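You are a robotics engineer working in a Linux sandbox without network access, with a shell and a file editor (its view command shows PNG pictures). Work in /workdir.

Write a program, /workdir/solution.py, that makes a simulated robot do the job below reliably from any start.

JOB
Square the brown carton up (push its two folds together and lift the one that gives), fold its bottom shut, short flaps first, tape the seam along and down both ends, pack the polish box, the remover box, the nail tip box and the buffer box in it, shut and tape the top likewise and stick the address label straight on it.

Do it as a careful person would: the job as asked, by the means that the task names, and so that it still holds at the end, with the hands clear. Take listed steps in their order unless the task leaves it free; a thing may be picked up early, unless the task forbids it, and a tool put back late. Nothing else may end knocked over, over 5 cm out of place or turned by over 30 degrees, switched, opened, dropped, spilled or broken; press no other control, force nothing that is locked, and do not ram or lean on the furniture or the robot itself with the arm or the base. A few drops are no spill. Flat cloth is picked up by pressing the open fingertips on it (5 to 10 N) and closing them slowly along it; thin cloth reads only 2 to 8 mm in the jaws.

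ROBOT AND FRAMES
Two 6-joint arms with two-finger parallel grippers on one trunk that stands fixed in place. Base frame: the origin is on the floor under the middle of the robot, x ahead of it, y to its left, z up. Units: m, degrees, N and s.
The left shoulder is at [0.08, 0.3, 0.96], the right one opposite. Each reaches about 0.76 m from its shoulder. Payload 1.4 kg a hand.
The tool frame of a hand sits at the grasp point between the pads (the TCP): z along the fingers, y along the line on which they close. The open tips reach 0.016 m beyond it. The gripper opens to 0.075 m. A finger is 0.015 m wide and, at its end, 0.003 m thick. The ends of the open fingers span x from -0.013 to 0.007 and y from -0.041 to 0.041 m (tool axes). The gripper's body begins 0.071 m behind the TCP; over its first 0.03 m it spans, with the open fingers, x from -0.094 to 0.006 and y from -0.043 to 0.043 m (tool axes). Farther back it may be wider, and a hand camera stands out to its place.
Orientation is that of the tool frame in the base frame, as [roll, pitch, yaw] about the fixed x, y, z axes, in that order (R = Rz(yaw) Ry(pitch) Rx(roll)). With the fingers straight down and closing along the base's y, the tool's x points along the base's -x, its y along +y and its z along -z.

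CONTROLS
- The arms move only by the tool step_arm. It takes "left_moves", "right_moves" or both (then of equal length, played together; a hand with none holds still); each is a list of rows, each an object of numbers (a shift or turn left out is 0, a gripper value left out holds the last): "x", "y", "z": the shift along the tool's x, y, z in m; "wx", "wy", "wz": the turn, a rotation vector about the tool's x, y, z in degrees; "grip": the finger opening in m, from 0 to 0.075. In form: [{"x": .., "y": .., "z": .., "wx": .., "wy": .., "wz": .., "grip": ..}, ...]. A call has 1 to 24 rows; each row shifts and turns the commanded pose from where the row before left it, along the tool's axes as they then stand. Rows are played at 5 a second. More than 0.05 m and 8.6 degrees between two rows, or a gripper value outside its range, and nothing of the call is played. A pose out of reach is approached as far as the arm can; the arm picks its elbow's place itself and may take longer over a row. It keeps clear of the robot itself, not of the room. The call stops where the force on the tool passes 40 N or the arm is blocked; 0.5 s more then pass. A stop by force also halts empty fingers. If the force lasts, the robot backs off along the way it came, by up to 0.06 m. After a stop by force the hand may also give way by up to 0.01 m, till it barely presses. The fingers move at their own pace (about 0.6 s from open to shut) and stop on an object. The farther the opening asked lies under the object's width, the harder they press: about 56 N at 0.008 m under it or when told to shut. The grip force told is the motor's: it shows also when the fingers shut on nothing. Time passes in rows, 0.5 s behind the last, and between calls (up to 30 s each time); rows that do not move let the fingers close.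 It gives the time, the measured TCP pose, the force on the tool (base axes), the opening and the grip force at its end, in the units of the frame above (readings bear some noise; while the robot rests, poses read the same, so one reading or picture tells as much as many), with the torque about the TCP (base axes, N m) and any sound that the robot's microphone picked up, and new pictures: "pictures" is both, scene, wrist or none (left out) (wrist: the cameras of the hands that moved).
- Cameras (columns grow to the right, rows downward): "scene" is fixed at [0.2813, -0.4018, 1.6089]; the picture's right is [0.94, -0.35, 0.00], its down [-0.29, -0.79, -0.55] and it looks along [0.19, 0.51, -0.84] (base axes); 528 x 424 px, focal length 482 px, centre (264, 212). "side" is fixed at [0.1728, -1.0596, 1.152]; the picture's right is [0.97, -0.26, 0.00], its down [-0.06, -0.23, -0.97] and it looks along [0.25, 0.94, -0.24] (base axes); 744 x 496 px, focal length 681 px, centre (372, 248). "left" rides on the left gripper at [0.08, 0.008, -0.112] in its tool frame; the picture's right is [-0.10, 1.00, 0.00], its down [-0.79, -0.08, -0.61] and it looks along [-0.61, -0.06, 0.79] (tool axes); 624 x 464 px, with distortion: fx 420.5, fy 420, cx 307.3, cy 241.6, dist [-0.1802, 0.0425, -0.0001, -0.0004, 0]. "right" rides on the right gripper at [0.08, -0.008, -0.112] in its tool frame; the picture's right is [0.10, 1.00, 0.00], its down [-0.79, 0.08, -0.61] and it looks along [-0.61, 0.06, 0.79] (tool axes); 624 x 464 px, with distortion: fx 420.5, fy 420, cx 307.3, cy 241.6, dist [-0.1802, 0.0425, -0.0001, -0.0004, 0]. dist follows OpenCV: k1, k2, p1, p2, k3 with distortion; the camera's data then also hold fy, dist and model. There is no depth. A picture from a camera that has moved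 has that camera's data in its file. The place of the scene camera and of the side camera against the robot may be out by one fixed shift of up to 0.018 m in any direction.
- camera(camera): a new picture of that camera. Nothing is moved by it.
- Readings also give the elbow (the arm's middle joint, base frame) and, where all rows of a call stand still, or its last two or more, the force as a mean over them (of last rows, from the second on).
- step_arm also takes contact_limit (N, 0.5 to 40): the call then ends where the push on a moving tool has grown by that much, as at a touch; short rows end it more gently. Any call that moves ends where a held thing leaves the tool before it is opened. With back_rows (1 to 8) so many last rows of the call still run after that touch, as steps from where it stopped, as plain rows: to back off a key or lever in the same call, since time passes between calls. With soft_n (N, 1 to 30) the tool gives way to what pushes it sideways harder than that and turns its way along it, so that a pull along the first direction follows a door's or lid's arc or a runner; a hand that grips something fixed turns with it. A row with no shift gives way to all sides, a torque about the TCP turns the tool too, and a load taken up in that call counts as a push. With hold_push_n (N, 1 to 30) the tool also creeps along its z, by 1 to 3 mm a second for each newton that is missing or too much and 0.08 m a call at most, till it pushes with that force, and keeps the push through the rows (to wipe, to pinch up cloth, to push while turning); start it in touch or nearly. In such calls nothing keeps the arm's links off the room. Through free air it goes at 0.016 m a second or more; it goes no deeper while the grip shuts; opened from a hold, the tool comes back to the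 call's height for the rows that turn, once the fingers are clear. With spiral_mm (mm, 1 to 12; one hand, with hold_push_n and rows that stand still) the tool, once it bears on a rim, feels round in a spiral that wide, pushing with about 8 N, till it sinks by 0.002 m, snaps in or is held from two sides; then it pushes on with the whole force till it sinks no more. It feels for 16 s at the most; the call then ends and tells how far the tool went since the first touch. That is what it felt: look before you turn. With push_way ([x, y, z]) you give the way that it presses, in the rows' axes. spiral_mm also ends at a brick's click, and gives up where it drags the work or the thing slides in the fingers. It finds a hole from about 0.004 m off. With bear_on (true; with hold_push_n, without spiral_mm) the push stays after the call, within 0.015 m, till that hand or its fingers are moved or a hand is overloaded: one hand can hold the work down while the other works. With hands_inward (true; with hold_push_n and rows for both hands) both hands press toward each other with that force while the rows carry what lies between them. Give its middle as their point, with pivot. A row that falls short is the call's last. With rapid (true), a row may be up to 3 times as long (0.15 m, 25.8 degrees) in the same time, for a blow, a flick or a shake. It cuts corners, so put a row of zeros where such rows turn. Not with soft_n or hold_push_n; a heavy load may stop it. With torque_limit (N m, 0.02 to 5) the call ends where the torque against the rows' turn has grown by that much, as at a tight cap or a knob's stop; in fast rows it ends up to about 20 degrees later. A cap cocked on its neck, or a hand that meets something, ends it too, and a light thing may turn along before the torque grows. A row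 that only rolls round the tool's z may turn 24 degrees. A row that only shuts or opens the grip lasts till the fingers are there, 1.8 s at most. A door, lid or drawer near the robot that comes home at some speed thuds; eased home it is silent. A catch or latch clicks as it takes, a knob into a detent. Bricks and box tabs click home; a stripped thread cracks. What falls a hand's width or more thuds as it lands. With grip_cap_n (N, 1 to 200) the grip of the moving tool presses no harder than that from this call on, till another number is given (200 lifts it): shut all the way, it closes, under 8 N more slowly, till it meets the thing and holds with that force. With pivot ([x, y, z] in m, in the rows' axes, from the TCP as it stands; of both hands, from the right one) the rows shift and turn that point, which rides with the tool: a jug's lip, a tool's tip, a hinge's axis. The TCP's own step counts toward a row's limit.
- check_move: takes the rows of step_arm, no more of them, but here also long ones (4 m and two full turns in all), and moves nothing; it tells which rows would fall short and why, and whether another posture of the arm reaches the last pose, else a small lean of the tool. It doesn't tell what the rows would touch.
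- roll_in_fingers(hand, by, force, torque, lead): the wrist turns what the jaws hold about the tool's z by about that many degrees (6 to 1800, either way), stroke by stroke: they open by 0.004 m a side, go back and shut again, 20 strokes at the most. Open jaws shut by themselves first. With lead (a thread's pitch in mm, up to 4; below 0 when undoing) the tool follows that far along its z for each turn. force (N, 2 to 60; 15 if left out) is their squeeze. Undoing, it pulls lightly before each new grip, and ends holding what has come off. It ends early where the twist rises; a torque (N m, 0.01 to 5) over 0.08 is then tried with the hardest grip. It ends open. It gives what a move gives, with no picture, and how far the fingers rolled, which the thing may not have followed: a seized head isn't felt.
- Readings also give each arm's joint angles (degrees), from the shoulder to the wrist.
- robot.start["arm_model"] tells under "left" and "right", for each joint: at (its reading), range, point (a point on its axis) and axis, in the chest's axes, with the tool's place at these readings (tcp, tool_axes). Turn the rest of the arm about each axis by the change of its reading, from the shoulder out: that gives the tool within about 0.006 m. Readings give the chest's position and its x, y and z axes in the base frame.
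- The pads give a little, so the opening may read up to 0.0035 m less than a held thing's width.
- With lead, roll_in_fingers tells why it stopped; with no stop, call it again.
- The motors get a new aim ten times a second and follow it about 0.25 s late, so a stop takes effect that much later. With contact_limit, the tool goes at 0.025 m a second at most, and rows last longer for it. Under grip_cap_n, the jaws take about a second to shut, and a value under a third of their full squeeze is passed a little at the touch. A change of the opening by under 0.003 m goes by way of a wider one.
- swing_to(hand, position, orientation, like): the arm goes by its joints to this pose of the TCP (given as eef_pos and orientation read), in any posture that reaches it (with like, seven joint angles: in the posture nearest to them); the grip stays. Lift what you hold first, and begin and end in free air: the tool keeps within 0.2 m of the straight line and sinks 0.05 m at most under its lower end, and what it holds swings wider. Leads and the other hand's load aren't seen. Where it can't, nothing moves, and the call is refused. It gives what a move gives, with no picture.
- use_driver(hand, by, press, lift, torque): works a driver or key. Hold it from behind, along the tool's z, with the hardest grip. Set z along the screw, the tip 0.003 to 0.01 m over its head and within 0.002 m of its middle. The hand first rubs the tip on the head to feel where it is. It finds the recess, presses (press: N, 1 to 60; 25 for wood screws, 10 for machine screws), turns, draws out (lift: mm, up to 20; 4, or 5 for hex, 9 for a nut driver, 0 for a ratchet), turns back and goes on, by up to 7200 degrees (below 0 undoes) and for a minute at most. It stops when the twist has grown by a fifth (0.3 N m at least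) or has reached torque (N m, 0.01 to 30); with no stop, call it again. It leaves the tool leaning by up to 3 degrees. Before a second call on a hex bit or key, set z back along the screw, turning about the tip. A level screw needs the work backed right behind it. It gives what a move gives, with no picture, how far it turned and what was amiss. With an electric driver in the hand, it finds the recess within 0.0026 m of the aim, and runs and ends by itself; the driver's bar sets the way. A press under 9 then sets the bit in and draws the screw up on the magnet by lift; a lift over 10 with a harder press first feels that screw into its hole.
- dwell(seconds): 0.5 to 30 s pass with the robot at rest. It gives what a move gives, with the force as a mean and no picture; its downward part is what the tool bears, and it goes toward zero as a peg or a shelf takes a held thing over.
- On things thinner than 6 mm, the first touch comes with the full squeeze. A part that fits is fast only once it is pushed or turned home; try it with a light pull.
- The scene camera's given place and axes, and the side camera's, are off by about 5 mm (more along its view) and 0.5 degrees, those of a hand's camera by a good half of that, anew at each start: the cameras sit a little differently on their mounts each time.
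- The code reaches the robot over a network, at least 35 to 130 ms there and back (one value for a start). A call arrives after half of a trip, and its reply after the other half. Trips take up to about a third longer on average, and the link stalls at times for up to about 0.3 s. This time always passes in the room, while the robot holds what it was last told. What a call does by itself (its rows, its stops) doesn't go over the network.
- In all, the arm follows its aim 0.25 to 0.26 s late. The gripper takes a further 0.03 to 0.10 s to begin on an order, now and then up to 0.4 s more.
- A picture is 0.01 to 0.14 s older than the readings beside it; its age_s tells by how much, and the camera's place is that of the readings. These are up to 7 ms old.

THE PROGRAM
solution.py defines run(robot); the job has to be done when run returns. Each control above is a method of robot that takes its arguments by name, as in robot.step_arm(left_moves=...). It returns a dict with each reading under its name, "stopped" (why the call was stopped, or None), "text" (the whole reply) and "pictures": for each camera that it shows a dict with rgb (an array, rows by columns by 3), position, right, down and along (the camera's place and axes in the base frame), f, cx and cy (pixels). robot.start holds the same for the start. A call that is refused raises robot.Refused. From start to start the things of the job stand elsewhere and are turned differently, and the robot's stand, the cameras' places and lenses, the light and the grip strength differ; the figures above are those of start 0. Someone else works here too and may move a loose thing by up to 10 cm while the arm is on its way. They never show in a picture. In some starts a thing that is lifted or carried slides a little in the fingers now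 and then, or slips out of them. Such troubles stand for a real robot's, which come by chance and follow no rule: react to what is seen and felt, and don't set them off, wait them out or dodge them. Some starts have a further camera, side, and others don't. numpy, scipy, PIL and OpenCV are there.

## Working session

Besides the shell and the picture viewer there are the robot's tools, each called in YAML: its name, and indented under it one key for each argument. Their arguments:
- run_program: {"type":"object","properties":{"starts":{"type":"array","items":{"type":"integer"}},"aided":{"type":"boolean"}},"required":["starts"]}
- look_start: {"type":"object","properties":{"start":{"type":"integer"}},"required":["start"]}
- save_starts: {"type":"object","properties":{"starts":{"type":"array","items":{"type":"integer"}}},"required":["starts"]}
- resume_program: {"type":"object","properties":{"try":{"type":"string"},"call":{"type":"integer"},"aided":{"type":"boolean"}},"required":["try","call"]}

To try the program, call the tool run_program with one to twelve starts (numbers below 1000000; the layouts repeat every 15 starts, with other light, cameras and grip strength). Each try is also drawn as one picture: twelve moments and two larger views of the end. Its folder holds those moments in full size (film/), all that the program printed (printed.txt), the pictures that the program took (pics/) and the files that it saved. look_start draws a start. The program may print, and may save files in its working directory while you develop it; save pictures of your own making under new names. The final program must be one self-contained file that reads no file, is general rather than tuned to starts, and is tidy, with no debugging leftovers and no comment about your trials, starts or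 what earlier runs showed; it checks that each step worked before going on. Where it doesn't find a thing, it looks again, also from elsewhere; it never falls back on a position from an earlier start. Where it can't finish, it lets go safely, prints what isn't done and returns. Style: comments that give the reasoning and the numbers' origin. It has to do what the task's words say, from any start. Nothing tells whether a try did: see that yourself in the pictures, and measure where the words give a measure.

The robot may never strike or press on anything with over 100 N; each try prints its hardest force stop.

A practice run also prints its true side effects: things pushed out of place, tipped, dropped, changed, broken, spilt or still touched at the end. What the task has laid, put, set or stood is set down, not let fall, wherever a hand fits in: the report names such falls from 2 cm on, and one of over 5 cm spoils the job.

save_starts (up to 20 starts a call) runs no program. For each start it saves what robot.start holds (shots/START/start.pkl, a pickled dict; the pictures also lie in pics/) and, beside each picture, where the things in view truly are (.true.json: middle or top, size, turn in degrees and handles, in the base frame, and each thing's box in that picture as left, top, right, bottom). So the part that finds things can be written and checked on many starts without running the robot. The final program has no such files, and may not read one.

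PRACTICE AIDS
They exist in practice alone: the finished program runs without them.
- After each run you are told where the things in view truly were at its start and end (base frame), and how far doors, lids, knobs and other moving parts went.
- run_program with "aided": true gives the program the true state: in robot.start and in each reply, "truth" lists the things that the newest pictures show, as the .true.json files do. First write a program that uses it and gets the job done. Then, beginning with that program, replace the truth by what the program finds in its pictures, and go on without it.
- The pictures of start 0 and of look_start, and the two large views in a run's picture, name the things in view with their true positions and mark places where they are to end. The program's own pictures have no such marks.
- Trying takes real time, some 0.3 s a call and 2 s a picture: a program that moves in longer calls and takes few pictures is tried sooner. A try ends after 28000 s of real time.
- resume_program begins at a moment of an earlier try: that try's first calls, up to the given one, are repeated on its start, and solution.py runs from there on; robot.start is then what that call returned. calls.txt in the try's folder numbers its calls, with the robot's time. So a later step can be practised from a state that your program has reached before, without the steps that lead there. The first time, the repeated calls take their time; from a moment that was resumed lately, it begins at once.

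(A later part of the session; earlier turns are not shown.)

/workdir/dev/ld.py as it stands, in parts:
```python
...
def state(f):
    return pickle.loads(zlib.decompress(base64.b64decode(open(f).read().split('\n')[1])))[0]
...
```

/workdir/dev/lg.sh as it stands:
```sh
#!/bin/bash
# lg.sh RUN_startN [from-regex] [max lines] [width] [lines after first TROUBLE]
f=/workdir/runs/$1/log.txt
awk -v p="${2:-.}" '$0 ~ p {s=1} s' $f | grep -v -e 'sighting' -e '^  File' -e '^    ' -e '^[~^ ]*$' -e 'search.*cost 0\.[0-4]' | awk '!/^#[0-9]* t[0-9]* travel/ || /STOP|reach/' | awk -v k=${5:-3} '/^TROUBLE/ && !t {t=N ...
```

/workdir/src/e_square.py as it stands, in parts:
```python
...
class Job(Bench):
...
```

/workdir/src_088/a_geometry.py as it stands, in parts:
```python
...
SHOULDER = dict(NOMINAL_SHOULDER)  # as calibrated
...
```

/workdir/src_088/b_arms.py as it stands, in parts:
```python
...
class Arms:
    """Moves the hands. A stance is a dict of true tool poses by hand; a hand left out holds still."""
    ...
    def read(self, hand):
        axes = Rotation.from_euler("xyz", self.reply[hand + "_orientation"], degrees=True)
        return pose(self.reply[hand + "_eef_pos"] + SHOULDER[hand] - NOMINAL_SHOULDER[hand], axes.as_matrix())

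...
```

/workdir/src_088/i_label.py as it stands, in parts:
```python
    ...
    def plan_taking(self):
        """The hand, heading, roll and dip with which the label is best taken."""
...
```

```bash
cd /workdir && cat src/g_tape.py | sed -n '28,400p'
```

```text
    def take_gun(self):
        """The gun lies on its side and the wrist can't turn it upright: it has to swivel between the fingers.

        So the handle is lifted round the nose in a light grip, while the hand comes level.
        """
        arms, hold, force = self.arms, gun_hold(-HANG), 7.0

        def plan():
            return {"right": shifted(self.plan_swing(self.places["gun"], hold)[0]["right"], (-0.03, 0, 0.09))},

        def handle(x):
            return [apply(arms.at("right") @ inv(shifted(gun_hold(x[0]), (x[1], 0, x[2]))), HANDLE)]

        for _ in range(6):
            last = self.places["gun"]
            self.close_in("gun", plan, self.find_gun, {"right": 0.07})
            if "gun's place" not in self.places or distance(last, self.places["gun"]) > 0.02:
                self.places["gun's place"] = self.places["gun"]  # it goes back to where it was put, by whomever
            way = self.plan_swing(self.places["gun"], hold)
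            arms.move({"right": shifted(way[0]["right"], 0.05 * UP)}, {"right": shifted(way[0]["right"], -0.002 * UP)}, rest=1)
            arms.shut("right", force=force)
            del self.things["gun"]
            self.check_gun()
            arms.move(*way, speed=0.07, rest=3)
            arms.shut("right")
            self.check_gun()
            fit = Fit(self.eyes.views("right"), "red", handle, (-HANG, 0, 0), (15, 0.006, 0.004))
            if fit.match > 0.5 and fit.values[0] < 26 - HANG:  # half hidden, the handle seems some 13 degrees flatter
                self.bear_gun(hold)
                return arms.move({"right": shifted(arms.at("right"), 0.04 * UP)})
            self.let_gun_down(way)
            force = max(0.75 * force, 3)
        raise Trouble("the gun does not swivel between the fingers")

    def let_gun_down(self, way):
        """Let the handle down along the way by which it was lifted, but lower, so that the nose bears on the board.

        If the nose slides back, the gun stands too steep to give way: then the hand starts over in a lighter grip.
        """
        arms = self.arms
        down = [{"right": shifted(stance["right"], -lower * UP)} for stance, lower in zip(way[::-1], np.linspace(0.018, 0.005, len(way)))]
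        for force in (13, 8, 5):
            arms.move(down[0], rest=2)
            arms.shut("right", force=force)
            arms.move(*down[1:6], speed=0.07, rest=1)
            if arms.at("right")[2, 3] < down[5]["right"][2, 3] + 0.03:
                break
            arms.move(*way[-5:], rest=2)
        arms.move(*down[6:], speed=0.07, rest=2)
        arms.shut("right")
        self.seek_gun()

    def check_gun(self):
        if not self.has_gun():
            raise Trouble("the gun is not between the fingers")

    def has_gun(self):
        return 0.015 < self.arms.opening("right") < 0.028  # its handle is 0.022 thick

    def seek_gun(self):
        """Take the empty hand up from wherever the gun was let go, and see where that lies."""
        arms = self.arms
        arms.load.pop("right", None)
        arms.move({"right": arms.at("right")}, grip={"right": 0.05}, rest=3)
        arms.move({"right": shifted(arms.at("right"), (-0.03, 0, 0.09))}, speed=0.1, rest=2, grip={"right": 0.07})
        self.find_gun(pose(arms.at("right")[:3, 3], self.places["gun"][:3, :3]), 0.35, self.eyes.views("right"))

    def bear_gun(self, hold):
        self.hold = hold
        self.arms.load["right"] = apply(inv(hold), GUN_POINTS), GUN_WEIGHT, apply(inv(hold), GUN_MIDDLE)

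    def put_gun_back(self):
        """Stand it on its nose where it lay and let the handle down; if it then lies amiss, set it right."""
        arms, home = self.arms, self.places["gun's place"]
        if "right" in arms.load:
            load = arms.load.pop("right")
            way = self.plan_swing(home, self.hold)
            arms.load["right"] = load
            self.travel({"right": shifted(way[-1]["right"], 0.04 * UP)})
            self.check_gun()
            arms.move({"right": shifted(way[-1]["right"], -0.005 * UP)}, speed=0.04, rest=2)
            del arms.load["right"]
            self.let_gun_down(way)
        for _ in range(2):
            off = inv(home @ pose(GUN_MIDDLE)) @ self.places["gun"] @ pose(GUN_MIDDLE)
            if distance(off, pose()) < 0.03 and abs(yaw_of(off)) < 15:
                return
            start, goal = (self.plan_swing(gun, gun_hold(-HANG))[0]["right"] for gun in (self.places["gun"], home))
            self.travel({"right": shifted(start, 0.06 * UP)}, {"right": 0.07})
            arms.move({"right": shifted(start, -0.002 * UP)}, rest=1)
            arms.shut("right")
            self.check_gun()
            arms.move(*[{"right": shifted(T, lift * UP)} for T, lift in ((start, 0.02), (goal, 0.02), (goal, -0.005))], rest=2)
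            self.seek_gun()

    def despite_slips(self, step, *arguments):
        """Do a step with the gun, and do it anew whenever the gun gets out of the fingers."""
        for _ in range(4):
            try:
                return step(*arguments)
            except Trouble:
                if self.has_gun() or "gun's place" not in self.places:
                    raise
            self.seek_gun()
        raise Trouble("the gun does not stay between the fingers")

    def rolling(self, *where, **how):
        return rolling(self.carton, self.hold, *where, **how)

    def steadying(self, x, y, heading, dip, force=0.0, off=0.0):
        """The left hand's shut fingers on top of the carton."""
        T = self.carton.rim @ tip_pose((x, y, CARD + off), hand_axes(heading, dip), APEX)
        return {"left": pushing("left", T, -force * UP, APEX)}

    def plan_tilts(self):
        """The gun's tilt at both ends of each stretch of tape."""
        blocks, carton = self.blocks(), Blocks(self.carton.parts())

        def tilt_at(along, wish):
            return min(np.linspace(*wish[1:], 9), key=lambda tilt: ((tilt - wish[0]) / 60) ** 2
                       + self.strain([self.rolling(along, tilt, off=off) for off in (0, 0.012)], blocks, carton))

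        return np.array([[tilt_at(*end) for end in zip(*stretch)] for stretch in zip(STRETCHES, TILTS)])

    def measure_hold(self, tilt=45):
        """Show the roller to the left camera, which looks along the seam, to see how the gun lies in the fingers."""
        for cameras in (("left", *self.eyes.fixed), ("left",)):
            self.travel(self.rolling(-0.07, tilt, off=0.012 + 0.01 * len(cameras)))
            self.check_gun()
            hand, hold = self.arms.at("right"), self.hold

            def held(x):
                """The hand sags under the gun, which has also swivelled by an unknown angle."""
                return shifted(hold, x[0] * vec(cos(tilt), -sin(tilt), 0)) @ pose(axes=turn(Y, x[1]))

            views = self.eyes.views(*cameras)
            for view in views:
                view.hide(self.carton.parts(), 0.004)
            fit = Fit(views, "tape", lambda x: [apply(hand @ inv(held(x)), part) for part in (ROLL, LEAD)], (0, 0), (0.004, 6))
            if fit.match > 0.3:
                self.bear_gun(held(fit.values))

    def roll(self, stretch, tilts, attempt):
        """Roll along a stretch until the tape is heard to come off.

        Each further pass lies a little elsewhere; where gaps were seen, there are several in any case.
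        """
        arms, (start, end), before = self.arms, STRETCHES[stretch], self.arms.rips
        force, wanted = (8, 2) if abs(start) < END else (5.5, 1)  # it sticks from about 4 N
        farther = math.copysign(0.006 * attempt, end - start)
        steps = [(0, 0, 0.012), (0, force / 2, 0)] + [(share, force + attempt, 0) for share in np.linspace(0, 1, 6)]

        def at(share, force=0.0, off=0.0, trim=(0.0, 0.0)):
            return self.rolling(start + share * (end - start), np.interp(share, (0, 1), tilts), force, off, *trim)

        def roller(T):
            return apply(inv(self.carton.rim) @ T @ inv(self.hold), ROLLER)

        ahead = (roller(at(1)["right"]) - roller(at(0)["right"])) / (end - start)
        for done, aside in enumerate((0, -0.008, 0.008, -0.017, 0.017)):
            aim = trim = vec(aside, farther)
            for share, push, off in steps:
                arms.move(at(share, push, off, trim), speed=0.04, rest=1)
                if off:
                    arms.settle(at(share, push, off, trim))
                error = roller(at(share, 0, off, aim)["right"]) - roller(arms.at("right"))
                SPY.gun(self, at(share, 0, off, aim))  # DEV
                self.check_gun()
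                if arms.lapsed:  # the hand has sagged since
                    continue
                if np.linalg.norm(error) > 0.028:  # it slipped over an edge
                    break
                trim = aim + np.clip(trim - aim + 0.6 * vec(error[0], error @ ahead), -0.012, 0.012)
            arms.move(at(share, off=0.004, trim=trim), at(share, off=0.015), rest=1)
            if share > 0.7 and arms.rips - before >= wanted - attempt and done >= 2 * attempt:
                return
        if stretch == 2 and arms.rips == before:
            raise Trouble("no tape comes onto the seam")

    def bare_stretches(self):
        """The stretches that are seen to lack tape somewhere. Tape is richer in colour than card, or it shines."""
        yaw = yaw_of(self.carton.spot)
        views = self.look_at(self.carton.rim[:3, 3], {hand: yaw - 75 * s for hand, s in SIDE.items()}, away=0.38)
        self.see_carton(views)
        carton, bare = self.carton, set()
        for view, s, stretches in zip(views, SIDE.values(), ((1, 0), (2, 3))):
            self.fit_carton([view], shift=0.004)  # takes up this view's own error
            for along in (*np.linspace(0, END - 0.007, 16), *(END + np.linspace(0.013, 0.037, 5))):
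                y, z = s * min(along, END), CARD - max(0.0, along - END)
                points = apply(self.carton.rim, [[(x, y, z) for x in np.linspace(*band, 16)]
                                                 for band in ((-0.016, 0.016), (-0.06, -0.036), (0.036, 0.06))])
                if view.sample(view.clear, points).min() > 0.9:
                    rich, bright = (np.median(view.sample(image, points), axis=1) for image in (view.saturation, view.value))
                    contrast = abs(rich[0] - rich[1:].mean()) + max(0.0, bright[0] / bright[1:].max() - 1)
                    if contrast < (0.15 if along < END else 0.08):
                        log("   bare %.3f %s %s" % (s * along, rich, bright))  # DEV
                        bare.add(stretches[int(along > END)])
            self.carton = carton
        return bare

    def plan_steadying(self, at_seam, at_wall):
        """How the left hand can bear on the carton beside the tape, and on it, with the gun in these stances."""
        return self.choose(lambda *how: [self.steadying(x, *how) | gun for x, guns in ((OFF_TAPE, at_seam), (ON_TAPE, at_wall))
                                         for gun in guns], (0.025, 0.0, 0.06), (-15, -35, 10), (25, 12, 45))

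    def steady(self, x, how):
        self.arms.move(self.steadying(x, *how, off=0.012), self.steadying(x, *how), self.steadying(x, *how, 17), rest=1)

    def lay_tape(self, bare, attempt):
        """Two strips that overlap in the middle: the first has to hold the flaps before the left hand can leave them."""
        arms = self.arms
        views = self.look_at(self.carton.frame[:3, 3], {"right": yaw_of(self.carton.spot) + 75}, away=0.38)
        self.fit_carton(views + self.eyes.views("scene"), shift=0.015)
        self.take_gun()
        self.measure_hold()
        tilts = self.plan_tilts()

        def over(*ends, off=0.022):
            return [self.rolling(STRETCHES[stretch][end], tilts[stretch, end], off=off) for stretch, end in ends]

        if 2 in bare:
            self.roll(2, tilts[2], attempt)
        if 3 in bare:
            arms.move(*over((2, 1), (3, 1)))
            self.roll(3, tilts[3], attempt)
        arms.move(*over((2, 1), off=0.03))
        if not bare & {0, 1}:
            return
        how = self.plan_steadying(over((1, 0), (1, 1), off=0.0) + over((0, 1)), over((0, 0), (0, 1), off=0.0))
        arms.move({"left": shifted(arms.at("left"), 0.03 * UP)})
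        self.travel(self.steadying(OFF_TAPE, *how, off=0.025), {"left": 0.0})
        self.fit_carton(self.eyes.views("scene"), shift=0.006)  # the push on its wall may have shifted it
        self.steady(OFF_TAPE, how)
        arms.move(*over((1, 0)), speed=0.1)
        if 1 in bare:
            self.roll(1, tilts[1], attempt)
        if 0 in bare:  # only friction holds the carton against this push, so the hand bears down in line with it
            arms.move(*over((1, 1), (0, 1)), self.steadying(OFF_TAPE, *how), self.steadying(OFF_TAPE, *how, off=0.012))
            self.steady(ON_TAPE, how)
            self.roll(0, tilts[0], attempt)
            arms.move(self.steadying(ON_TAPE, *how), *[self.steadying(x, *how, off=0.012) for x in (ON_TAPE, OFF_TAPE)])
        arms.move(*over((1, 1), (1, 0)), *over((2, 1), off=0.04), speed=0.1)

    def tape_seam(self):
        arms, bare, rips = self.arms, set(range(len(STRETCHES))), self.arms.rips
        for attempt in range(5):
            if attempt:  # from high up, as untaped flaps spring back
                self.travel(self.steadying(0, 0.055, -90, 45, off=0.06), {"left": 0.052})
                self.steady(0, (0.055, -90, 45))
            try:
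                self.despite_slips(self.lay_tape, bare, min(attempt, 2) * (arms.rips > rips))
                arms.move({"left": arms.at("left")}, {"left": shifted(arms.at("left"), 0.03 * UP)})
            except Trouble:
                self.back_off()
            self.despite_slips(self.put_gun_back)
            if arms.rips > rips:
                bare = self.bare_stretches()
            if not bare:
                return
        raise Trouble("the tape has gaps")
```

```bash
cd /workdir && cat src/i_label.py src/z_run.py
```

```text
    # ----- labelling

    def plan_taking(self):
        """The hand, heading, roll and dip with which the label is best taken."""
        blocks, feeder = self.blocks("feeder"), Blocks(self.things["feeder"])

        def cost(how):
            hand, heading, _, dip = how  # best held level, by its end, and by the hand on its side of the bench
            return (self.strain(drawing_off(self.places["label"], *how), blocks, feeder, 0.03)
                    + (dip / 30) ** 2 + (heading / 80) ** 2 + 0.7 * (hand == "right"))

        # The fingers' sloping edges must not point into the feeder.
        return min(((hand, heading, roll, dip) for hand in SIDE for roll in (90, -90)
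                    for heading in np.linspace(roll / 2, -roll, 19) for dip in range(0, 31, 5)), key=cost)

    def plan_labelling(self, hand, heading, roll, dip):
        """For a label that is taken so: the carton's best spot, and the label's yaw on it."""
        blocks, (x, y, yaw), plans = self.blocks(), self.carton.values[:3], []
        taking = np.vstack([balls for stance in drawing_off(self.places["label"], hand, heading, roll, dip)
                            for balls in self.shape(hand, posture(hand, stance[hand]), 0.03)])
        for turned in (-90, 0, 90, 180):
            def cost(x, y, yaw, *ways):
                carton = self.carton.at(level(x, y, yaw))
                (place, stance), solid = offering(carton, hand, heading, roll, turned), Blocks(carton.parts())
                stances = [*pinning(stance, place, heading, *ways[:2]), on_ends(carton.spot, (30, 30, *ways[2:]))]
                return self.crowding(carton) + self.strain(stances, blocks, solid, 0.02) + lack(solid.gap(taking), 0.025)

            easiest = wrap(-60 * SIDE[hand] - turned - heading)  # the hand then points across the bench
            if abs(easiest - yaw) < 95:
                best = search(cost, (x, x - 0.08, x + 0.12), (y, y - 0.2, y + 0.08),
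                              (np.clip(yaw, easiest - 25, easiest + 25), easiest - 45, easiest + 45),
                              *PINS, (70, 25, 100), (70, 25, 100))
                crosswise = 4 * abs(cos(turned))  # the leaflet shows it lengthwise
                plans += [(cost(*best) + crosswise + 0.3, *best[:3], turned), (cost(x, y, yaw, *best[3:]) + crosswise, x, y, yaw, turned)]
        _, *spot, turned = min(plans)
        return level(*spot), turned

    def slide_to(self, spot):
        """Slide and turn the shut carton between the fingers."""
        def plan():
            first, last = (self.choose(lambda *how: [on_ends(each, how), on_ends(each, how, out=0.02)],
                                       (30, 20, 60), (30, 20, 60), (70, 25, 100), (70, 25, 100), carton=self.carton.at(each))
                           for each in (self.carton.spot, spot))
            return on_ends(self.carton.spot, first, out=0.02, up=0.05), first, last

        first, last = self.approach(plan, both(0.0))
        start, self.carton = self.carton.spot, self.carton.at(spot)
        self.arms.move(on_ends(start, first, out=0.012), on_ends(start, first),
                       *[on_ends(blend(start, spot, share), first + share * (last - first), 6) for share in np.linspace(0, 1, 8)],
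                       on_ends(spot, last), on_ends(spot, last, out=0.02), speed=0.04)
        self.see_carton()

    def see_label(self):
        """The label on its feeder, from two sides and from ever farther off."""
        label = self.places["label"]
        for aside, away in ((25, 0.28), (10, 0.34), (40, 0.4)):
            views = [self.look_at(label[:3, 3], {"left": bearing("left", label[:3, 3]) + s * aside}, 100, away, 26)[0]
                     for s in (-1, 1)]
            if self.find_label(label, views):
                return self.park("left")
        raise Trouble("the label was not found")

    def take_label(self):
        """Pinch the end that sticks out of the feeder, from its front or its side, and draw the label off.

        The carton is first set to suit that hold. Gives the arguments of offering.
        """
        arms = self.arms
        for _ in range(4):
            self.park(*SIDE)
            self.see_label()
            hand, heading, roll, _ = how = self.plan_taking()
            spot, turned = self.plan_labelling(*how)
            for _ in range(3):
                if not self.stands_at(spot):
                    self.slide_to(spot)
            before, at, drawn = drawing_off(self.places["label"], *how)
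            self.park(OTHER[hand])
            self.travel(before, {hand: 0.03})
            found, match = self.refine(self.eyes.views("scene"), "white", [LABEL], self.places["label"])
            if match < 0.4 or distance(found, self.places["label"]) < 0.02:
                break
        arms.move(at, speed=0.04, rest=1)
        arms.shut(hand)
        arms.move(drawn, speed=0.03)
        arms.load[hand] = apply(inv(label_hold(heading, 0, roll)), LABEL), 0.0, TIP
        self.taken_from |= at
        return hand, heading, roll, turned

    def label_off(self, hand, place, above=0.0):
        """The label's pose in the frame of its place, as a hand sees it together with the carton; None if it isn't there.

        Held above the carton, it droops by an unknown angle.
        """
        view, = self.look_at(place[:3, 3], {hand: bearing(hand, place[:3, 3])}, 105, 0.3, 26)
        on_rim, droop = inv(self.carton.rim) @ place, 12 * bool(above)

        def label(x):
            return [apply(level(*x[:3], place[2, 3] + above) @ pose(axes=spin((*x[3:], 0))), LABEL)]

        on_card = view.within(view.draw(self.carton.parts()))  # the table beside it is white too
        fit = Fit([on_card], "white", label, [*place[:2, 3], yaw_of(place), 0, 0], (0.02, 0.02, 15, droop, droop))
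        view.hide(label(fit.values), 0.004)
        self.see_carton([view], shift=0.01)
        return inv(self.carton.rim @ on_rim) @ level(*fit.values[:3], place[2, 3]) if fit.match > 0.4 else None

    def line_up(self, hand, *how):
        """Hold the label just over its place and correct the hand until the label is seen to lie straight.

        Gives the stance that lays its far edge down, or None if the fingers are empty.
        """
        error = pose()

        def offered(off):
            place, stance = offering(self.carton, hand, *how, off)
            return {hand: place @ inv(error) @ inv(place) @ stance[hand]}

        self.park(OTHER[hand])
        self.travel(offered(0.04))
        for _ in range(5):
            self.arms.move(offered(0.014), speed=0.04, rest=2)
            place = offering(self.carton, hand, *how)[0]
            off = self.label_off(OTHER[hand], place, 0.019)
            if off is None:
                return None
            if distance(place, offering(self.carton, hand, *how)[0]) < 0.005:  # else it is the carton that has moved
                error = error @ off
                if abs(yaw_of(off)) < 1 and distance(off, pose()) < 0.005:
                    break
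        return offered(0.0)

    def press_label(self, down, hand, heading, *how):
        """One hand pins the label down while the other draws out from under it, then presses it on.

        Gives what label_off then sees.
        """
        arms, other = self.arms, OTHER[hand]
        place, point = offering(self.carton, hand, heading, *how)[0], pin_point(heading)
        label = arms.load.pop(hand)  # no longer a thing to keep clear of
        way = self.choose(lambda *way: pinning(down, place, heading, *way), *PINS, opening=0.02)

        def dab(x, y, force=0.0, off=0.0):
            return dabbing(other, place, x, y, *way, force, off)

        self.travel(dab(*point, off=0.035), {other: 0.02})  # a little apart, so that the label can't swivel
        arms.move(down, speed=0.02, rest=2)
        arms.move(dab(*point, off=0.002), dab(*point, 2, -0.002), speed=0.03, rest=1)
        arms.move(grip={hand: 0.006}, rest=3)
        arms.move(dab(*point, 5, -0.006), rest=1)  # the height is unsure by some millimetres, and the lid gives
        arms.move({hand: down[hand] @ pose(-0.04 * UP)}, speed=0.02)
        arms.shut(hand)  # on the label, should that have stuck to the finger
        arms.load[hand] = label
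        arms.move(dab(*point), dab(*point, off=0.035))
        for each in (other, hand):  # the arms are in each other's way, so they leave as they came
            self.park(each)
        self.travel(dab(0, 0, off=0.035))
        for x, y in ((0, 0), (-0.032, -0.008), (-0.032, 0.008), (0.032, 0.008), (0.032, -0.008)):
            arms.move(dab(x, y, off=0.012), dab(x, y), dab(x, y, 10, -0.004), speed=0.04, rest=2)
            arms.move({other: shifted(arms.at(other), 0.012 * UP)}, speed=0.04)
        arms.move(dab(0, 0, off=0.04))
        return self.label_off(other, place)

    def lay_label(self, hand, *how):
        """Lay the held label on, again if it stays on the finger. Gives how it lies; None if the fingers are empty."""
        for _ in range(3):
            down = self.line_up(hand, *how)
            off = self.press_label(down, hand, *how) if down else None
            if off is not None or not down:
                del self.arms.load[hand]
                return off
        raise Trouble("the label sticks to the finger")

    def stick_label(self):
        for _ in range(3):
            off = self.lay_label(*self.take_label())
            if off is not None:
                break
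        if off is None or abs(yaw_of(off)) > 5:
            raise Trouble("the label is not seen straight on the carton")

    # ----- ending

    def clear_hands(self):
        """Put down whatever is still held, and take both hands away from the work."""
        if "gun's place" in self.places and "gun" not in self.things:
            self.despite_slips(self.put_gun_back)
        self.lower_loads()
        self.park(*SIDE)

    def lower_loads(self):
        """Set a held box or label down where it was taken from."""
        for hand in list(self.arms.load):
            T = self.taken_from[hand]
            self.travel({hand: shifted(T, 0.05 * UP)})
            self.arms.move({hand: T}, rest=2)
            del self.arms.load[hand]
            self.arms.move(grip={hand: min(self.arms.opening(hand) + 0.015, 0.075)}, rest=3)
            self.arms.move({hand: T @ pose(-0.05 * UP)})


def run(robot):
    job = Job(robot)
    steps = [("find the things", job.survey),
             ("square the carton up", job.square_up),
             ("turn it bottom up", job.stand_bottom_up),
             ("fold the bottom shut", job.shut_flaps),
             ("tape the bottom", job.tape_seam),
             ("turn it upright", job.stand_upright),
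             ("pack the four boxes", job.pack),
             ("fold the top shut", job.shut_flaps),
             ("tape the top", job.tape_seam),
             ("stick the label on", job.stick_label)]
    try:
        try:
            while steps:
                steps[0][1]()
                del steps[0]
        except (Trouble, robot.Refused) as trouble:
            print(f"Stopped, as {trouble}. Not done: {', '.join(what for what, _ in steps)}.")
            job.back_off()
        job.clear_hands()
    except (Trouble, robot.Refused) as trouble:
        print(f"The hands could not be cleared, as {trouble}.")
```

```bash
cd /workdir && for r in 087 088; do for d in runs/${r}_start*; do echo "--- $d"; grep "label_off" $d/log.txt | grep "fit.* white" | sed -E 's/.*<(\w+):[0-9]+ white/\1/; s/ [0-9.]+s true/ true/' | tail -2 | cut -c1-120; done; done; grep -n -A48 "^def label_hold" src/e_square.py | cut -d- -f2-
```

```text
--- runs/087_start46
line_up m1.00 0.429 -0.171 -103.0 -9.0 12.3 true ([0.431, -0.169, 0.855], 170.0)
press_label m1.00 0.433 -0.167 -102.6 true ([0.434, -0.167, 0.84], 168.0)
--- runs/087_start52
line_up m1.00 0.430 -0.125 -45.6 7.3 15.1 true ([0.428, -0.124, 0.859], -137.0)
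press_label m1.00 0.432 -0.122 -47.4 true ([0.431, -0.121, 0.84], -138.0)
--- runs/087_start54
line_up m1.00 0.482 -0.139 46.3 11.9 12.6 true ([0.485, -0.138, 0.857], -44.0)
press_label m1.00 0.486 -0.134 46.7 true ([0.489, -0.132, 0.841], -44.0)
--- runs/087_start60
line_up m0.99 0.382 0.048 -74.6 0.4 16.6 true ([0.383, 0.048, 0.855], -165.0)
press_label m1.00 0.380 0.048 -74.7 true ([0.38, 0.049, 0.84], -165.0)
--- runs/087_start61
line_up m1.00 0.469 -0.134 -120.1 -6.8 15.1 true ([0.468, -0.132, 0.86], 151.0)
press_label m1.00 0.463 -0.130 -119.3 true ([0.465, -0.13, 0.84], 151.0)
--- runs/087_start62
line_up m1.00 0.446 -0.022 -121.0 -18.0 9.3 true ([0.447, -0.021, 0.857], 151.0)
press_label m1.00 0.446 -0.015 -119.2 true ([0.448, -0.017, 0.84], 151.0)
--- runs/087_start63
line_up m0.99 0.345 -0.248 138.0 16.1 6.0 true ([0.345, -0.249, 0.856], 47.0)
press_label m1.00 0.345 -0.254 137.5 true ([0.344, -0.251, 0.84], 48.0)
--- runs/087_start67
line_up m1.00 0.430 -0.116 -54.7 6.5 15.4 true ([0.427, -0.116, 0.86], -146.0)
press_label m1.00 0.427 -0.117 -55.3 true ([0.426, -0.116, 0.84], -146.0)
--- runs/087_start68
line_up m1.00 0.424 -0.150 100.2 17.0 12.1 true ([0.423, -0.151, 0.858], 8.0)
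press_label m1.00 0.421 -0.153 99.6 true ([0.423, -0.153, 0.84], 10.0)
--- runs/087_start69
line_up m1.00 0.489 -0.133 46.1 10.9 10.3 true ([0.489, -0.133, 0.861], -46.0)
press_label m1.00 0.481 -0.128 43.5 true ([0.483, -0.129, 0.84], -47.0)
--- runs/087_start71
line_up m0.99 0.342 -0.222 116.5 7.6 10.8 true ([0.343, -0.226, 0.854], 26.0)
press_label m1.00 0.357 -0.219 116.1 true ([0.357, -0.218, 0.84], 27.0)
--- runs/087_start72
line_up m1.00 0.374 -0.089 -118.7 -2.5 13.8 true ([0.372, -0.09, 0.862], 153.0)
press_label m1.00 0.373 -0.085 -118.0 true ([0.373, -0.087, 0.84], 152.0)
--- runs/088_start77
line_up m0.99 0.447 -0.023 -118.4 -17.6 8.6 true ([0.449, -0.023, 0.854], 154.0)
press_label m1.00 0.451 -0.018 -117.9 true ([0.452, -0.019, 0.84], 152.0)
--- runs/088_start78
line_up m0.99 0.351 -0.250 139.0 16.8 5.6 true ([0.35, -0.251, 0.856], 48.0)
press_label m0.99 0.346 -0.269 134.3 true ([0.345, -0.265, 0.841], 45.0)
--- runs/088_start79
line_up m0.99 0.441 -0.021 -104.9 -3.1 15.2 true ([0.438, -0.021, 0.862], 167.0)
press_label m1.00 0.435 -0.018 -104.0 true ([0.435, -0.019, 0.84], 167.0)
--- runs/088_start80
line_up m1.00 0.395 -0.076 -108.1 -1.1 15.8 true ([0.396, -0.076, 0.862], 162.0)
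press_label m0.97 0.391 -0.079 -107.3 true ([0.394, -0.079, 0.84], 163.0)
--- runs/088_start81
line_up m1.00 0.340 -0.124 -88.9 0.6 16.6 true ([0.341, -0.125, 0.857], -179.0)
press_label m1.00 0.339 -0.124 -88.6 true ([0.34, -0.124, 0.84], -178.0)
--- runs/088_start83
line_up m1.00 0.301 -0.192 122.5 4.5 23.3 true ([0.299, -0.191, 0.856], 31.0)
press_label m1.00 0.301 -0.197 121.7 true ([0.301, -0.195, 0.84], 32.0)
--- runs/088_start84
line_up m1.00 0.483 -0.153 45.4 11.7 11.7 true ([0.487, -0.152, 0.857], -45.0)
press_label m1.00 0.475 -0.154 49.5 true ([0.478, -0.154, 0.84], -41.0)
--- runs/088_start85
--- runs/088_start86
line_up m1.00 0.386 -0.176 133.6 16.7 5.3 true ([0.386, -0.177, 0.858], 43.0)
press_label m0.98 0.383 -0.181 130.4 true ([0.384, -0.18, 0.84], 41.0)
--- runs/088_start87
line_up m1.00 0.394 -0.086 -118.4 1.0 13.8 true ([0.39, -0.087, 0.866], 154.0)
press_label m1.00 0.388 -0.085 -117.2 true ([0.388, -0.087, 0.84], 153.0)
--- runs/088_start88
line_up m1.00 0.367 -0.093 -112.3 -1.9 15.9 true ([0.368, -0.094, 0.862], 158.0)
press_label m1.00 0.365 -0.099 -112.3 true ([0.368, -0.099, 0.84], 158.0)
--- runs/088_start89
line_up m0.99 0.419 -0.049 -74.5 1.9 15.1 true ([0.417, -0.049, 0.859], -165.0)
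press_label m1.00 0.418 -0.048 -74.1 true ([0.418, -0.049, 0.84], -164.0)
102:def label_hold(heading, dip, roll):
    """The hand's pose in the label's frame, with one finger above its free end and one below."""
    return tip_pose((-0.029 - 0.007 * abs(sin(heading)), -0.012 * sin(heading), 0), hand_axes(heading, dip, roll))


def drawing_off(label, hand, heading, roll, dip):
    """A hand before the label on its feeder, at it, and with it drawn off."""
    return [{hand: label @ pose(shift) @ label_hold(heading, dip, roll)}
            for shift in (-0.03 * turn(UP, heading) @ X - 0.01 * X, (0, 0, 0), (-0.04, 0, 0.03))]


def offering(carton, hand, heading, roll, yaw, off=0.0):
    """The label's place on the carton, at a yaw to it, and the hand with the label's far edge down on it.

    The place is so near an edge that the thick part of the lower finger stays beside the carton.
    """
    x, y, _ = (BROAD - 0.014, END - 0.019, 0) - np.abs(turn(UP, yaw) @ LABEL[0])
    place = carton.rim @ level(math.copysign(x, -0.85 - cos(yaw + heading)), -y * sin(yaw + heading), yaw, CARD)
    tilt = turn(turn(UP, heading) @ Y, 7 + 4 * abs(sin(heading)))
    held = pose((0, 0, off - (LABEL @ tilt.T)[:, 2].min()), tilt)
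    return place, {hand: place @ held @ label_hold(heading, 0, roll)}


def dabbing(hand, place, x, y, heading, dip, force=0.0, off=0.0):
    """A hand's fingers on a point of the label that lies at a place; the heading counts toward the other arm."""
    T = tip_pose(apply(place, (x, y, off)), hand_axes(-SIDE[hand] * heading, dip), APEX)
    return {hand: pushing(hand, T, -force * UP, APEX)}


def pin_point(heading):
    """Where to pin down a label that the other hand holds with that heading: beyond its middle."""
    return 0.028 * cos(heading) + 0.004, 0.016 * sin(heading)


def pinning(down, place, heading, *way):
    """One hand pins the label down, while the other, in the stance down, draws out from under it."""
    (hand, T), = down.items()
    return [dabbing(OTHER[hand], place, *pin_point(heading), *way) | {hand: T @ pose(-out * UP)} for out in (0, 0.04)]


def on_ends(spot, how, force=0.0, out=0.0, up=0.0):
    """Shut fingers on the middles of the shut carton's end walls; how is both hands' leans, then their dips."""
    return {hand: pushing(hand, spot @ tip_pose((0, s * (END + 0.003 + out), 0.06 + up), leaning(s * lean, dip), APEX),
                          -s * force * spot[:3, 1], APEX) for (hand, s), lean, dip in zip(SIDE.items(), how[:2], how[2:])}


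def box_hold(size, behind, dip):
    """A hand's pose in a box's frame, with the fingertips 0.015 down its sides."""
    return tip_pose((-behind, 0, size[2] / 2 - 0.015), hand_axes(0, dip))
```

```bash
cd /workdir && cat > /tmp/t.py <<'EOF'
exec(open('/workdir/dev/ld.py').read())
for d in sorted(glob.glob('runs/088_start*')):
    try: s=state(d+'/state_stick_label.txt')
    except Exception as e: continue
    SHOULDER.update(s['shoulder']); j=Job.__new__(Job); j.__dict__.update(s); j.arms=Arms.__new__(Arms); j.arms.load={}
    print(d,j.plan_taking())
EOF
python3 /tmp/t.py; for s in 84 86 78; do dev/lg.sh 088_start$s 'press_label' 16 170; echo; done
```

```text
runs/088_start77 ('left', np.float64(67.5), -90, 15)
runs/088_start78 ('right', np.float64(-90.0), 90, 0)
runs/088_start79 ('left', np.float64(22.5), 90, 5)
runs/088_start80 ('left', np.float64(15.0), 90, 10)
runs/088_start81 ('left', np.float64(-15.0), 90, 10)
runs/088_start83 ('right', np.float64(-45.0), -90, 5)
runs/088_start84 ('left', np.float64(-60.0), 90, 10)
runs/088_start86 ('right', np.float64(-90.0), 90, 10)
runs/088_start87 ('left', np.float64(30.0), 90, 5)
runs/088_start88 ('left', np.float64(22.5), 90, 5)
runs/088_start89 ('left', np.float64(-15.0), 90, 5)
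#622 follow:868 R[.439 -.16 .955] e[-5 2 -1] w75 
#623 follow:869 R[.496 -.146 .881] e[-4 1 -2] w20 
#624 press_label:2333 L[.439 -.175 .854] 
#625 press_label:2334 R[.501 -.146 .846] F[0 1 4] w20 
#626 press_label:2335 L[.439 -.174 .855] w6 | C[.519 -.166 .79 ] y-44 p-90 w88 T90 
#627 press_label:2336 R[.497 -.145 .843] e[1 7 7] F[1 -2 12] w20 
#628 press_label:2337 L[.401 -.165 .86 ] e[1 -2 -4] w6 
#629 press_label:2338 L[.4 -.165 .86 ] e[0 -2 -4] | C[.519 -.166 .79 ] y-44 p-90 w88 T90 
#630 press_label:2340 R[.497 -.145 .879] w20 | C[.519 -.166 .79 ] y-44 p-90 w88 T90 
#631 follow:869 R[.357 -.359 1.107] e[-4 4 -1] w20 
#632 follow:869 L[.371 .356 1.104] 
#633 follow:869 R[.476 -.148 .88 ] w20 
#634 press_label:2345 R[.473 -.15 .842] e[4 11 10] F[-2 -1 12] w20 
#635 press_label:2346 R[.471 -.148 .851] w20 
#636 press_label:2345 R[.456 -.178 .842] e[3 10 9] F[-1 -2 13] w20 
#637 press_label:2346 R[.454 -.176 .851] w20 

 search choose:843 97.4 35 cost 1.62 !!
#546 follow:868 L[.361 -.137 .919] w75 
#547 follow:869 L[.396 -.165 .885] w20 
#548 press_label:2333 R[.395 -.208 .853] 
#549 press_label:2334 L[.396 -.166 .849] e[5 -3 7] w20 
#550 press_label:2335 R[.395 -.208 .853] w6 
#551 press_label:2336 L[.397 -.167 .847] e[8 -10 17] F[1 0 6] w20 
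#552 press_label:2337 R[.367 -.235 .86 ] w6 
#553 press_label:2338 R[.367 -.235 .86 ] 
#554 press_label:2340 L[.396 -.165 .884] w20 
#555 follow:869 L[.358 .352 1.107] w20 
#556 follow:869 R[.391 -.341 1.097] e[6 -1 3] 
#557 follow:869 R[.371 -.347 1.108] e[4 -1 1] 
#558 follow:869 L[.387 -.178 .885] w20 
#559 press_label:2345 L[.388 -.18 .846] e[12 -20 26] F[-2 0 10] w20 
#560 press_label:2346 L[.39 -.179 .858] w20 

 search choose:843 80 50 cost 3.81 !!
#558 follow:868 L[.323 -.191 .924] F[-3 4 -2] w75 
#559 follow:869 L[.357 -.242 .881] w20 
#560 press_label:2333 R[.362 -.279 .85 ] 
#561 press_label:2334 L[.356 -.244 .85 ] e[-2 -6 9] F[-1 2 12] w20 
#562 press_label:2335 R[.363 -.28 .846] e[4 -2 -5] w6 | C[.37 -.222 .79 ] y50 p-90 w88 rB90 T90 
#563 press_label:2336 L[.356 -.246 .847] e[1 -13 18] F[-1 3 16] w20 
#564 press_label:2337 R[.345 -.3 .85 ] e[10 9 -7] w6 | C[.366 -.234 .79 ] y45 p-90 w88 rB90 T90 STOP stopped in row 8 (right hand): the held thing left the tool; the comm
#565 press_label:2337 L[.355 -.253 .848] e[0 -20 18] F[-2 -4 9] w20 R[.335 -.308 .859] w6 | C[.366 -.233 .79 ] y45 p-90 w88 rB90 T90 
#566 press_label:2338 R[.335 -.308 .859] 
#567 press_label:2340 L[.359 -.24 .878] e[-1 3 -5] w20 | C[.367 -.233 .79 ] y45 p-90 w88 rB90 T90 
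#568 follow:869 L[.373 .354 1.114] e[-3 -2 9] w20 
#569 follow:869 L[.373 .354 1.114] e[-3 -2 9] w20 
#571 follow:869 R[.368 -.35 1.107] 
#572 follow:869 L[.35 -.254 .882] w20 
#573 follow:869 L[.35 -.254 .882] w20 
```

```bash
cd /workdir && dev/all.sh && sed -n '260,600p' src/e_square.py && cat src/f_close.py
```

```text
        return True

    def open_folds(self, higher, effort):
        """The flat walls have a lever of only 3 mm, and only if both pushes act between the two layers.

        So the fingers' heights are measured from where they feel the table.
        """
        arms = self.arms

        def plan():
            wall, end, how, _ = self.plan_opening(0.0)
            return on_folds(wall, self.lowest_wall()[1], how, out=0.008, up=(0.09, 0.09)), wall, end, how

        wall, end, how = self.approach(plan, both(0.0))
        corner, wanted, above = self.lowest_wall()[1], vec(0, 0), vec(0.015, 0.01)

        def heights():
            """Of the fingertips above their folds."""
            return vec(*[(apply(arms.at(hand), APEX) - apply(T, APEX))[2] for hand, T in on_folds(wall, corner, how).items()])

        arms.move(on_folds(wall, corner, how, out=0.008, up=above), speed=0.1, rest=2)
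        arms.settle(on_folds(wall, corner, how, out=0.008, up=above))
        if corner == 2:
            table, lag = 0.0007 - vec(CARD, CARD + WIDTH * sin(2)), np.clip(heights() - above, 0, 0.006)
            arms.move(on_folds(wall, 2, how, out=0.008, up=table - 0.0045 - lag), speed=0.03, rest=1)
            felt = heights() - table
            wanted = np.clip(felt - (BOARD - TABLE) * (felt > 0.003), -0.004, 0.003) + (0, 0.001 + higher)  # it may be a board
        up = wanted - 0.001  # the tips rise a little as they take up the push
        for _ in range(3):
            arms.move(*[on_folds(wall, corner, how, out=out, up=up) for out in (0.008, -0.004)],
                      on_folds(wall, corner, how, 7, up=up), speed=0.03, rest=1)
            if not 0.0013 < np.abs(heights() - wanted).max() < 0.006:
                break
            up = up - 0.8 * (heights() - wanted)

        def too_wide(angle):
            """By how much the fingers are farther apart than the folds would be at that angle."""
            return (np.linalg.norm(apply(arms.at("left"), APEX) - apply(arms.at("right"), APEX))
                    - math.sqrt(LENGTH ** 2 + WIDTH ** 2 + 2 * LENGTH * WIDTH * cos(max(angle, corner))))

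        def rise(*angles):
            """effort is the force that bends the creases with the walls upright; it grows as the lever shrinks."""
            arms.move(*[on_folds(wall, a, how, min(effort / sin(a), 16 + 2 * effort), up=up + (0.008 * ramp(a, 50, 70), 0))
                        for a in np.maximum(angles, corner)], rest=2)
            return too_wide(angles[-1])

        if too_wide(2) < -0.02 or rise(2, 3, 4, 5, 6, 7, 8) < -0.05:
            raise Trouble("a finger slid over its fold")
        if abs(rise(9, 10, 11, 12, 13.5, 15, 17, 20, 23, 26, 30, 35, 40)) > 0.012 or rise(50, 60, 70) > 0.03:
            arms.move(on_folds(wall, 6, how, 3, up=up))
            raise Trouble("the fold did not give")
        wall = shifted(wall, min(0.0, end[1, 3] - wall[1, 3]) * Y)  # first away from the green board's edge
        rise(70)
        wall = end
        effort += np.clip(rise(70, 80, 90) / 0.006 + 0.7, 0, 5)  # the two arms give 0.006 m per N
        rise(97)

        # The creases spring back by some 50 degrees, so they are bent on to their stop at 135.
        # The right finger bears down meanwhile, for the table to hold the carton by friction.
        def over(angle, down, lift=0.0):
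            T = on_folds(wall, angle, how, up=up + lift)["right"]
            return {"right": pushing("right", T, wall[:3, :3] @ (0, down / 4, -down))}

        arms.move(over(100, 1.4 * effort), {"left": on_folds(wall, 90, how, out=0.015, up=(0.05, 0))["left"]})
        self.carton = lying(wall, 97)
        self.park("left")
        arms.move(*[over(a, 1.1 * effort) for a in range(107, 136, 7)], over(136, 10), rest=12)
        arms.move(*[over(a, 1) for a in range(135, 89, -9)], over(90, 0, 0.05))
        self.carton = lying(wall, 84)

    # ----- turning over

    def turn_over(self, **unsure):
        """Turn the carton a quarter turn away from the robot, and see that it did turn."""
        for attempt in range(5):
            old = self.carton
            try:
                self.carry(self.plan_tipping, 90, 9 + 2 * attempt)
            except Trouble:
                self.back_off()
            here = old.at(self.carton.spot)
            self.carton = here.tipped()
            self.see_carton(or_else=[here], **unsure)
            if self.carton.lying != old.lying:
                return
        raise Trouble("the carton does not turn over")

    def plan_tipping(self):
        """Where to set the carton down after a quarter turn, and how to hold it."""
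        blocks, carton, new, (x, y, yaw) = self.blocks(), self.carton, self.carton.tipped(), self.work_spot()
        points = apply(inv(tipping(carton, carton.spot, 0)), carton.points())

        def cost(x, y, yaw, *how):
            spot = level(x, y, yaw)
            later = self.strain([clamping(new, spot, 0, (-45, 35, 35, 0.8))], blocks) if new.lying else 0.0  # it is turned again
            swept = np.vstack([apply(tipping(carton, blend(carton.spot, spot, a / 90), a, 0.015), points) for a in (25, 45, 65)])
            return later + lack(blocks.gap(balls_of(swept)), 0.012) + self.crowding(new.at(spot), 0.07) + self.strain(
                [clamping(carton, blend(carton.spot, spot, angle / 90), angle, how, out=out)
                 for angle, out in ((0, 0.025), (0, 0), (50, 0), (90, 0), (90, 0.02))], blocks, None, spread_for(carton))

        best = search(cost, (x + 0.02 * new.lying, x - 0.12, x + 0.08), (y, y - 0.15, y + 0.05), (yaw, yaw - 20, yaw + 20), *CLAMPS)
        return level(*best[:3]), best[3:]

    def carry(self, plan_way, angle, squeeze):
        """Lift the carton between all four fingertips, which keeps it square, roll it by an angle and set it down.

        plan_way() gives the spot for that and how to hold it.
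        """
        def plan():
            spot, how = plan_way()
            wide = 0.012 + 0.07 * abs(cos(self.carton.corner))
            return clamping(self.carton, self.carton.spot, 0, how, out=wide + 0.015, up=0.02), spot, how, wide

        spot, how, wide = self.approach(plan, both(spread_for(self.carton)))
        arms, old = self.arms, self.carton
        arms.move(*[clamping(old, old.spot, 0, how, *each) for each in ((0, wide), (0, 0), (squeeze, 0))], speed=0.04, rest=3)
        if abs(np.linalg.norm(apply(arms.at("left"), HEEL) - apply(arms.at("right"), HEEL)) - 2 * END + 0.005) > 0.013:
            raise Trouble("the carton is not between the fingers")
        self.carton = (old.tipped() if angle else old).at(spot)
        arms.move(*[clamping(old, blend(old.spot, spot, share), share * angle, how, squeeze, up=0.015)
                    for share in np.linspace(0, 1, 19)], speed=0.1)
        arms.move(clamping(old, spot, angle, how, squeeze), speed=0.03, rest=2)
        arms.move(*[clamping(old, spot, angle, how, out=out) for out in (0, 0.02)], speed=0.04)

    def lift_to(self, spot):
        """Set the standing carton at a spot, unless it is there."""
        def plan():
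            return spot, self.choose(lambda *how: [clamping(self.carton, each, 0, how, out=0.025) for each in (self.carton.spot, spot)],
                                     *CLAMPS, opening=spread_for(self.carton))

        if not self.stands_at(spot):
            self.carry(plan, 0, 9)
            self.see_carton(flaps=10)

    def stands_at(self, spot):
        return distance(spot, self.carton.spot) < 0.012 and abs(twist(spot, self.carton.spot)[2]) < 5

    def work_spot(self):
        """Where both hands reach the carton best: near the robot's middle, facing between the arms."""
        x, y = search(lambda x, y: self.crowding(Carton(x, y + 0.03, -10, 90)),
                      (max(self.edge + 0.14, 0.36), self.edge + 0.13, self.edge + 0.26), (0.0, -0.3, 0.0))
        return x, y, sum(atan(y - shoulder[1], x - shoulder[0]) for shoulder in SHOULDER.values()) / 2

    def stand_bottom_up(self):
        self.turn_over(corner=15, flaps=5)

    def stand_upright(self):
        self.turn_over(flaps=5)
        self.turn_over(flaps=8)

    # ----- shutting the flaps

    def pinch(self, *hands):
        """Shut the fingers on card, which reads 2 to 4 mm in them."""
        self.arms.shut(*hands)
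        if not all(0.0012 < self.arms.opening(hand) < 0.008 for hand in hands):
            raise Trouble("a flap is not between the fingers")

    def carry_by_short_flaps(self, spot):
        """Pinch both short flaps, which holds the carton square, and set it at a spot."""
        goal = self.carton.at(spot).with_flaps(self.carton.upper[NEAR], 0, self.carton.upper[FAR], 0)

        def plan():
            dips = self.choose(lambda first, last: [by_short_flaps(self.carton, first), by_short_flaps(self.carton, first, 0.06),
                                                    by_short_flaps(goal, last)], (58, 35, 75), (58, 42, 70), opening=0.05)
            return by_short_flaps(self.carton, dips[0], 0.06), *dips

        first, dip = self.approach(plan, both(0.05))
        self.arms.move(by_short_flaps(self.carton, first))
        self.pinch(*SIDE)
        self.arms.move(by_short_flaps(self.carton, first, 0.006), by_short_flaps(goal, dip, 0.006), by_short_flaps(goal, dip), rest=2)
        self.carton = goal
        return dip

    def shutting_spot(self):
        """Where the wrists can best turn to the long flaps and the gun still reaches the left wall."""
        blocks, (x, y, yaw) = self.blocks(), self.work_spot()

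        def cost(x, y, yaw, *dips):
            carton = self.carton.at(level(x, y, yaw))
            groups = [[by_long_flap(carton, hand, angle, dip, back) for angle, back in ((0, 0), (0, 0.04), (74, 0))]
                      for hand, dip in zip(SIDE, dips)]
            if min(carton.lower) < 60:  # it is turned over from there
                groups.append([clamping(carton.with_flaps(*[90] * 4), carton.spot, 0, (-50, 38, 38, 0), out=0.02)])
            total = sum(self.strain(stances, blocks) for stances in groups + [[by_short_flaps(carton, 55)]])
            self.bear_gun(gun_hold(3 - HANG))
            total += self.strain([rolling(carton, self.hold, *end, off=0.008, aside=stray)
                                  for end in zip(STRETCHES[0], (12, 20)) for stray in (-0.005, 0.005)], blocks)
            del self.arms.load["right"]
            return total + self.crowding(carton)

        return level(*search(cost, (x, x - 0.07, x + 0.05), (min(y, -0.05), min(y, -0.05) - 0.12, y + 0.04),
                             (yaw - 7, yaw - 22, yaw + 8), (18, -5, 30), (8, -12, 30))[:3])

    def fold_short_flaps(self):
        """Both hands fold them in; then the right one spans their gap and holds both."""
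        arms, dip = self.arms, 58

        def folding(hand, angle, radius, opening, lean, dip, force=0.0):
            """The hand's outer finger bears on the flap at a radius from its crease."""
            s = SIDE[hand]
            flap, corner = self.carton.flap(LEFT if s > 0 else RIGHT, angle), APEX + s * opening / 2 * Y
            T = tip_pose(apply(flap, (CARD, 0.008 * s, radius)), self.carton.rim[:3, :3] @ leaning(s * lean, dip), corner)
            return {hand: pushing(hand, T, -force * flap[:3, 0], corner)}

        def both_at(angles, force=0.0):
            return {hand: folding(hand, a, 0.05, 0.04, np.clip(a / 2, 0, 25), dip, force)[hand] for hand, a in zip(SIDE, angles)}

        start = self.carton.upper[[LEFT, RIGHT]] - 12
        if start.max() < 15:
            dip, start = self.carry_by_short_flaps(self.shutting_spot()), vec(0, 0)
            arms.move(both_at(start), grip=both(0.04), rest=2)
        else:  # they were folded before
            self.lift_to(self.shutting_spot())
            self.travel({hand: shifted(T, 0.05 * UP) for hand, T in both_at(start).items()}, both(0.04))
            arms.move(both_at(start))
        # A crease of this length takes about 0.2 N m.
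        arms.move(*[both_at(angles, 4) for angles in np.linspace(start, (97, 97), 11)], speed=0.05, rest=2)
        self.carton = self.carton.with_flaps(self.carton.upper[NEAR], 95, self.carton.upper[FAR], 95)
        self.expect(both_at((97, 97)), 0.018, "a short flap did not fold")
        arms.move(folding("left", 100, 0.034, 0.0, 35, dip, 3), grip={"left": 0.0}, rest=1)
        arms.move(folding("right", 97, 0.066, 0.075, 20, 54), grip={"right": 0.075}, rest=1)
        arms.move(folding("right", 97, 0.0675, 0.075, 0, 54), rest=2)

    def expect(self, stance, within, otherwise):
        if any(distance(T, self.arms.at(hand)) > within for hand, T in stance.items()):
            raise Trouble(otherwise)

    def fold_long_flaps(self):
        """The left hand leans the far flap over the short ones, the right hand the near one; then each is laid flat.

        They are pinched to be bent, as a push would shove the light carton. The left hand ends astride the seam.
        """
        arms, sides, openings = self.arms, LONG_FLAP, {"left": 0.052, "right": 0.0}

        def pinching(*how):
            return by_long_flap(self.carton, *how)

        def pressing(hand, angle, heading, dip, force=0.0, off=0.0):
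            """The left hand is open and presses with its far finger, so that the other comes onto the near flap."""
            flap = self.carton.flap(sides[hand], angle)
            T = tip_pose(apply(flap, (CARD + 0.001 + off, 0.055, 0.056)),
                         self.carton.rim[:3, :3] @ hand_axes(heading, dip), APEX + openings[hand] / 2 * Y)
            return {hand: pushing(hand, T, -force * flap[:3, 0], APEX)}

        def note(hand, angle):
            self.carton = self.carton.with_flaps(*np.where(np.arange(4) == sides[hand], angle, self.carton.upper))

        def bend(hand, angle):
            start = self.carton.upper[sides[hand]]
            arms.move(*[pinching(hand, a, dips[hand]) for a in np.linspace(start, angle, 6)], rest=2)
            note(hand, angle)

        def take_hold(hand):
            start, others = self.carton.upper[sides[hand]], {each: arms.at(each) for each in SIDE}
            dips[hand], = self.choose(lambda dip: [others | pinching(hand, a, dip) for a in (start, 50)]
                                      + [pinching(hand, 74, dip), pinching(hand, start, dip, 0.04)], (10, -12, 30), opening=0.04)
            self.travel(pinching(hand, start, dips[hand], 0.04), {hand: 0.045})
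            arms.move(*[pinching(hand, start, dips[hand], back) for back in (0.03, 0.02, 0.01, 0)])
            self.pinch(hand)

        def lay_flat(hand):
            bend(hand, 74)
            arms.move(pinching(hand, 74, dips[hand]), rest=12)  # the crease takes a few seconds to set
            bend(hand, 42)  # where it then rests by itself
            arms.move(grip={hand: 0.025}, rest=2)
            arms.move(pinching(hand, 42, dips[hand], 0.05), speed=0.1)
            heading, others = -90 * SIDE[hand], {each: arms.at(each) for each in SIDE}
            how = self.choose(lambda *how: [others | pressing(hand, a, *how) for a in (42, 90)],
                              (heading, heading - 20, heading + 15), (45, 30, 65))
            self.travel(pressing(hand, 42, *how, off=0.025), {hand: openings[hand]})
            arms.move(*[pressing(hand, a, *how, min(a / 6 - 6, 6.5)) for a in range(42, 91, 8)], pressing(hand, 90, *how, 16), speed=0.05, rest=2)
            note(hand, 90)
            self.expect(pressing(hand, 90, *how), 0.025, "a long flap did not fold")
            if apply(inv(self.carton.rim) @ arms.at(hand), APEX)[2] > 0.014:
                raise Trouble("a long flap does not lie flat")

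        dips = {}
        take_hold("left")
        bend("left", 52)
        take_hold("right")
        bend("left", 72)  # only now are the short flaps so low that the near one can't wedge on their edges
        bend("right", 52)
        bend("left", 54)  # these fingers reach beyond their flap, into the near one's way
        lay_flat("right")
        lay_flat("left")
        arms.move({"right": shifted(arms.at("right"), 0.05 * UP)})

    def shut_flaps(self):
        for _ in range(4):
            try:
                self.fold_short_flaps()
                return self.fold_long_flaps()
            except Trouble:
                self.back_off()
            self.see_flaps()
        raise Trouble("the flaps do not fold shut")

    def see_flaps(self):
        """Flaps that were let go spring back to about 0.6 of their bend."""
        self.carton = self.carton.with_flaps(*(0.6 * self.carton.upper))
        self.see_carton(flaps=30)
```

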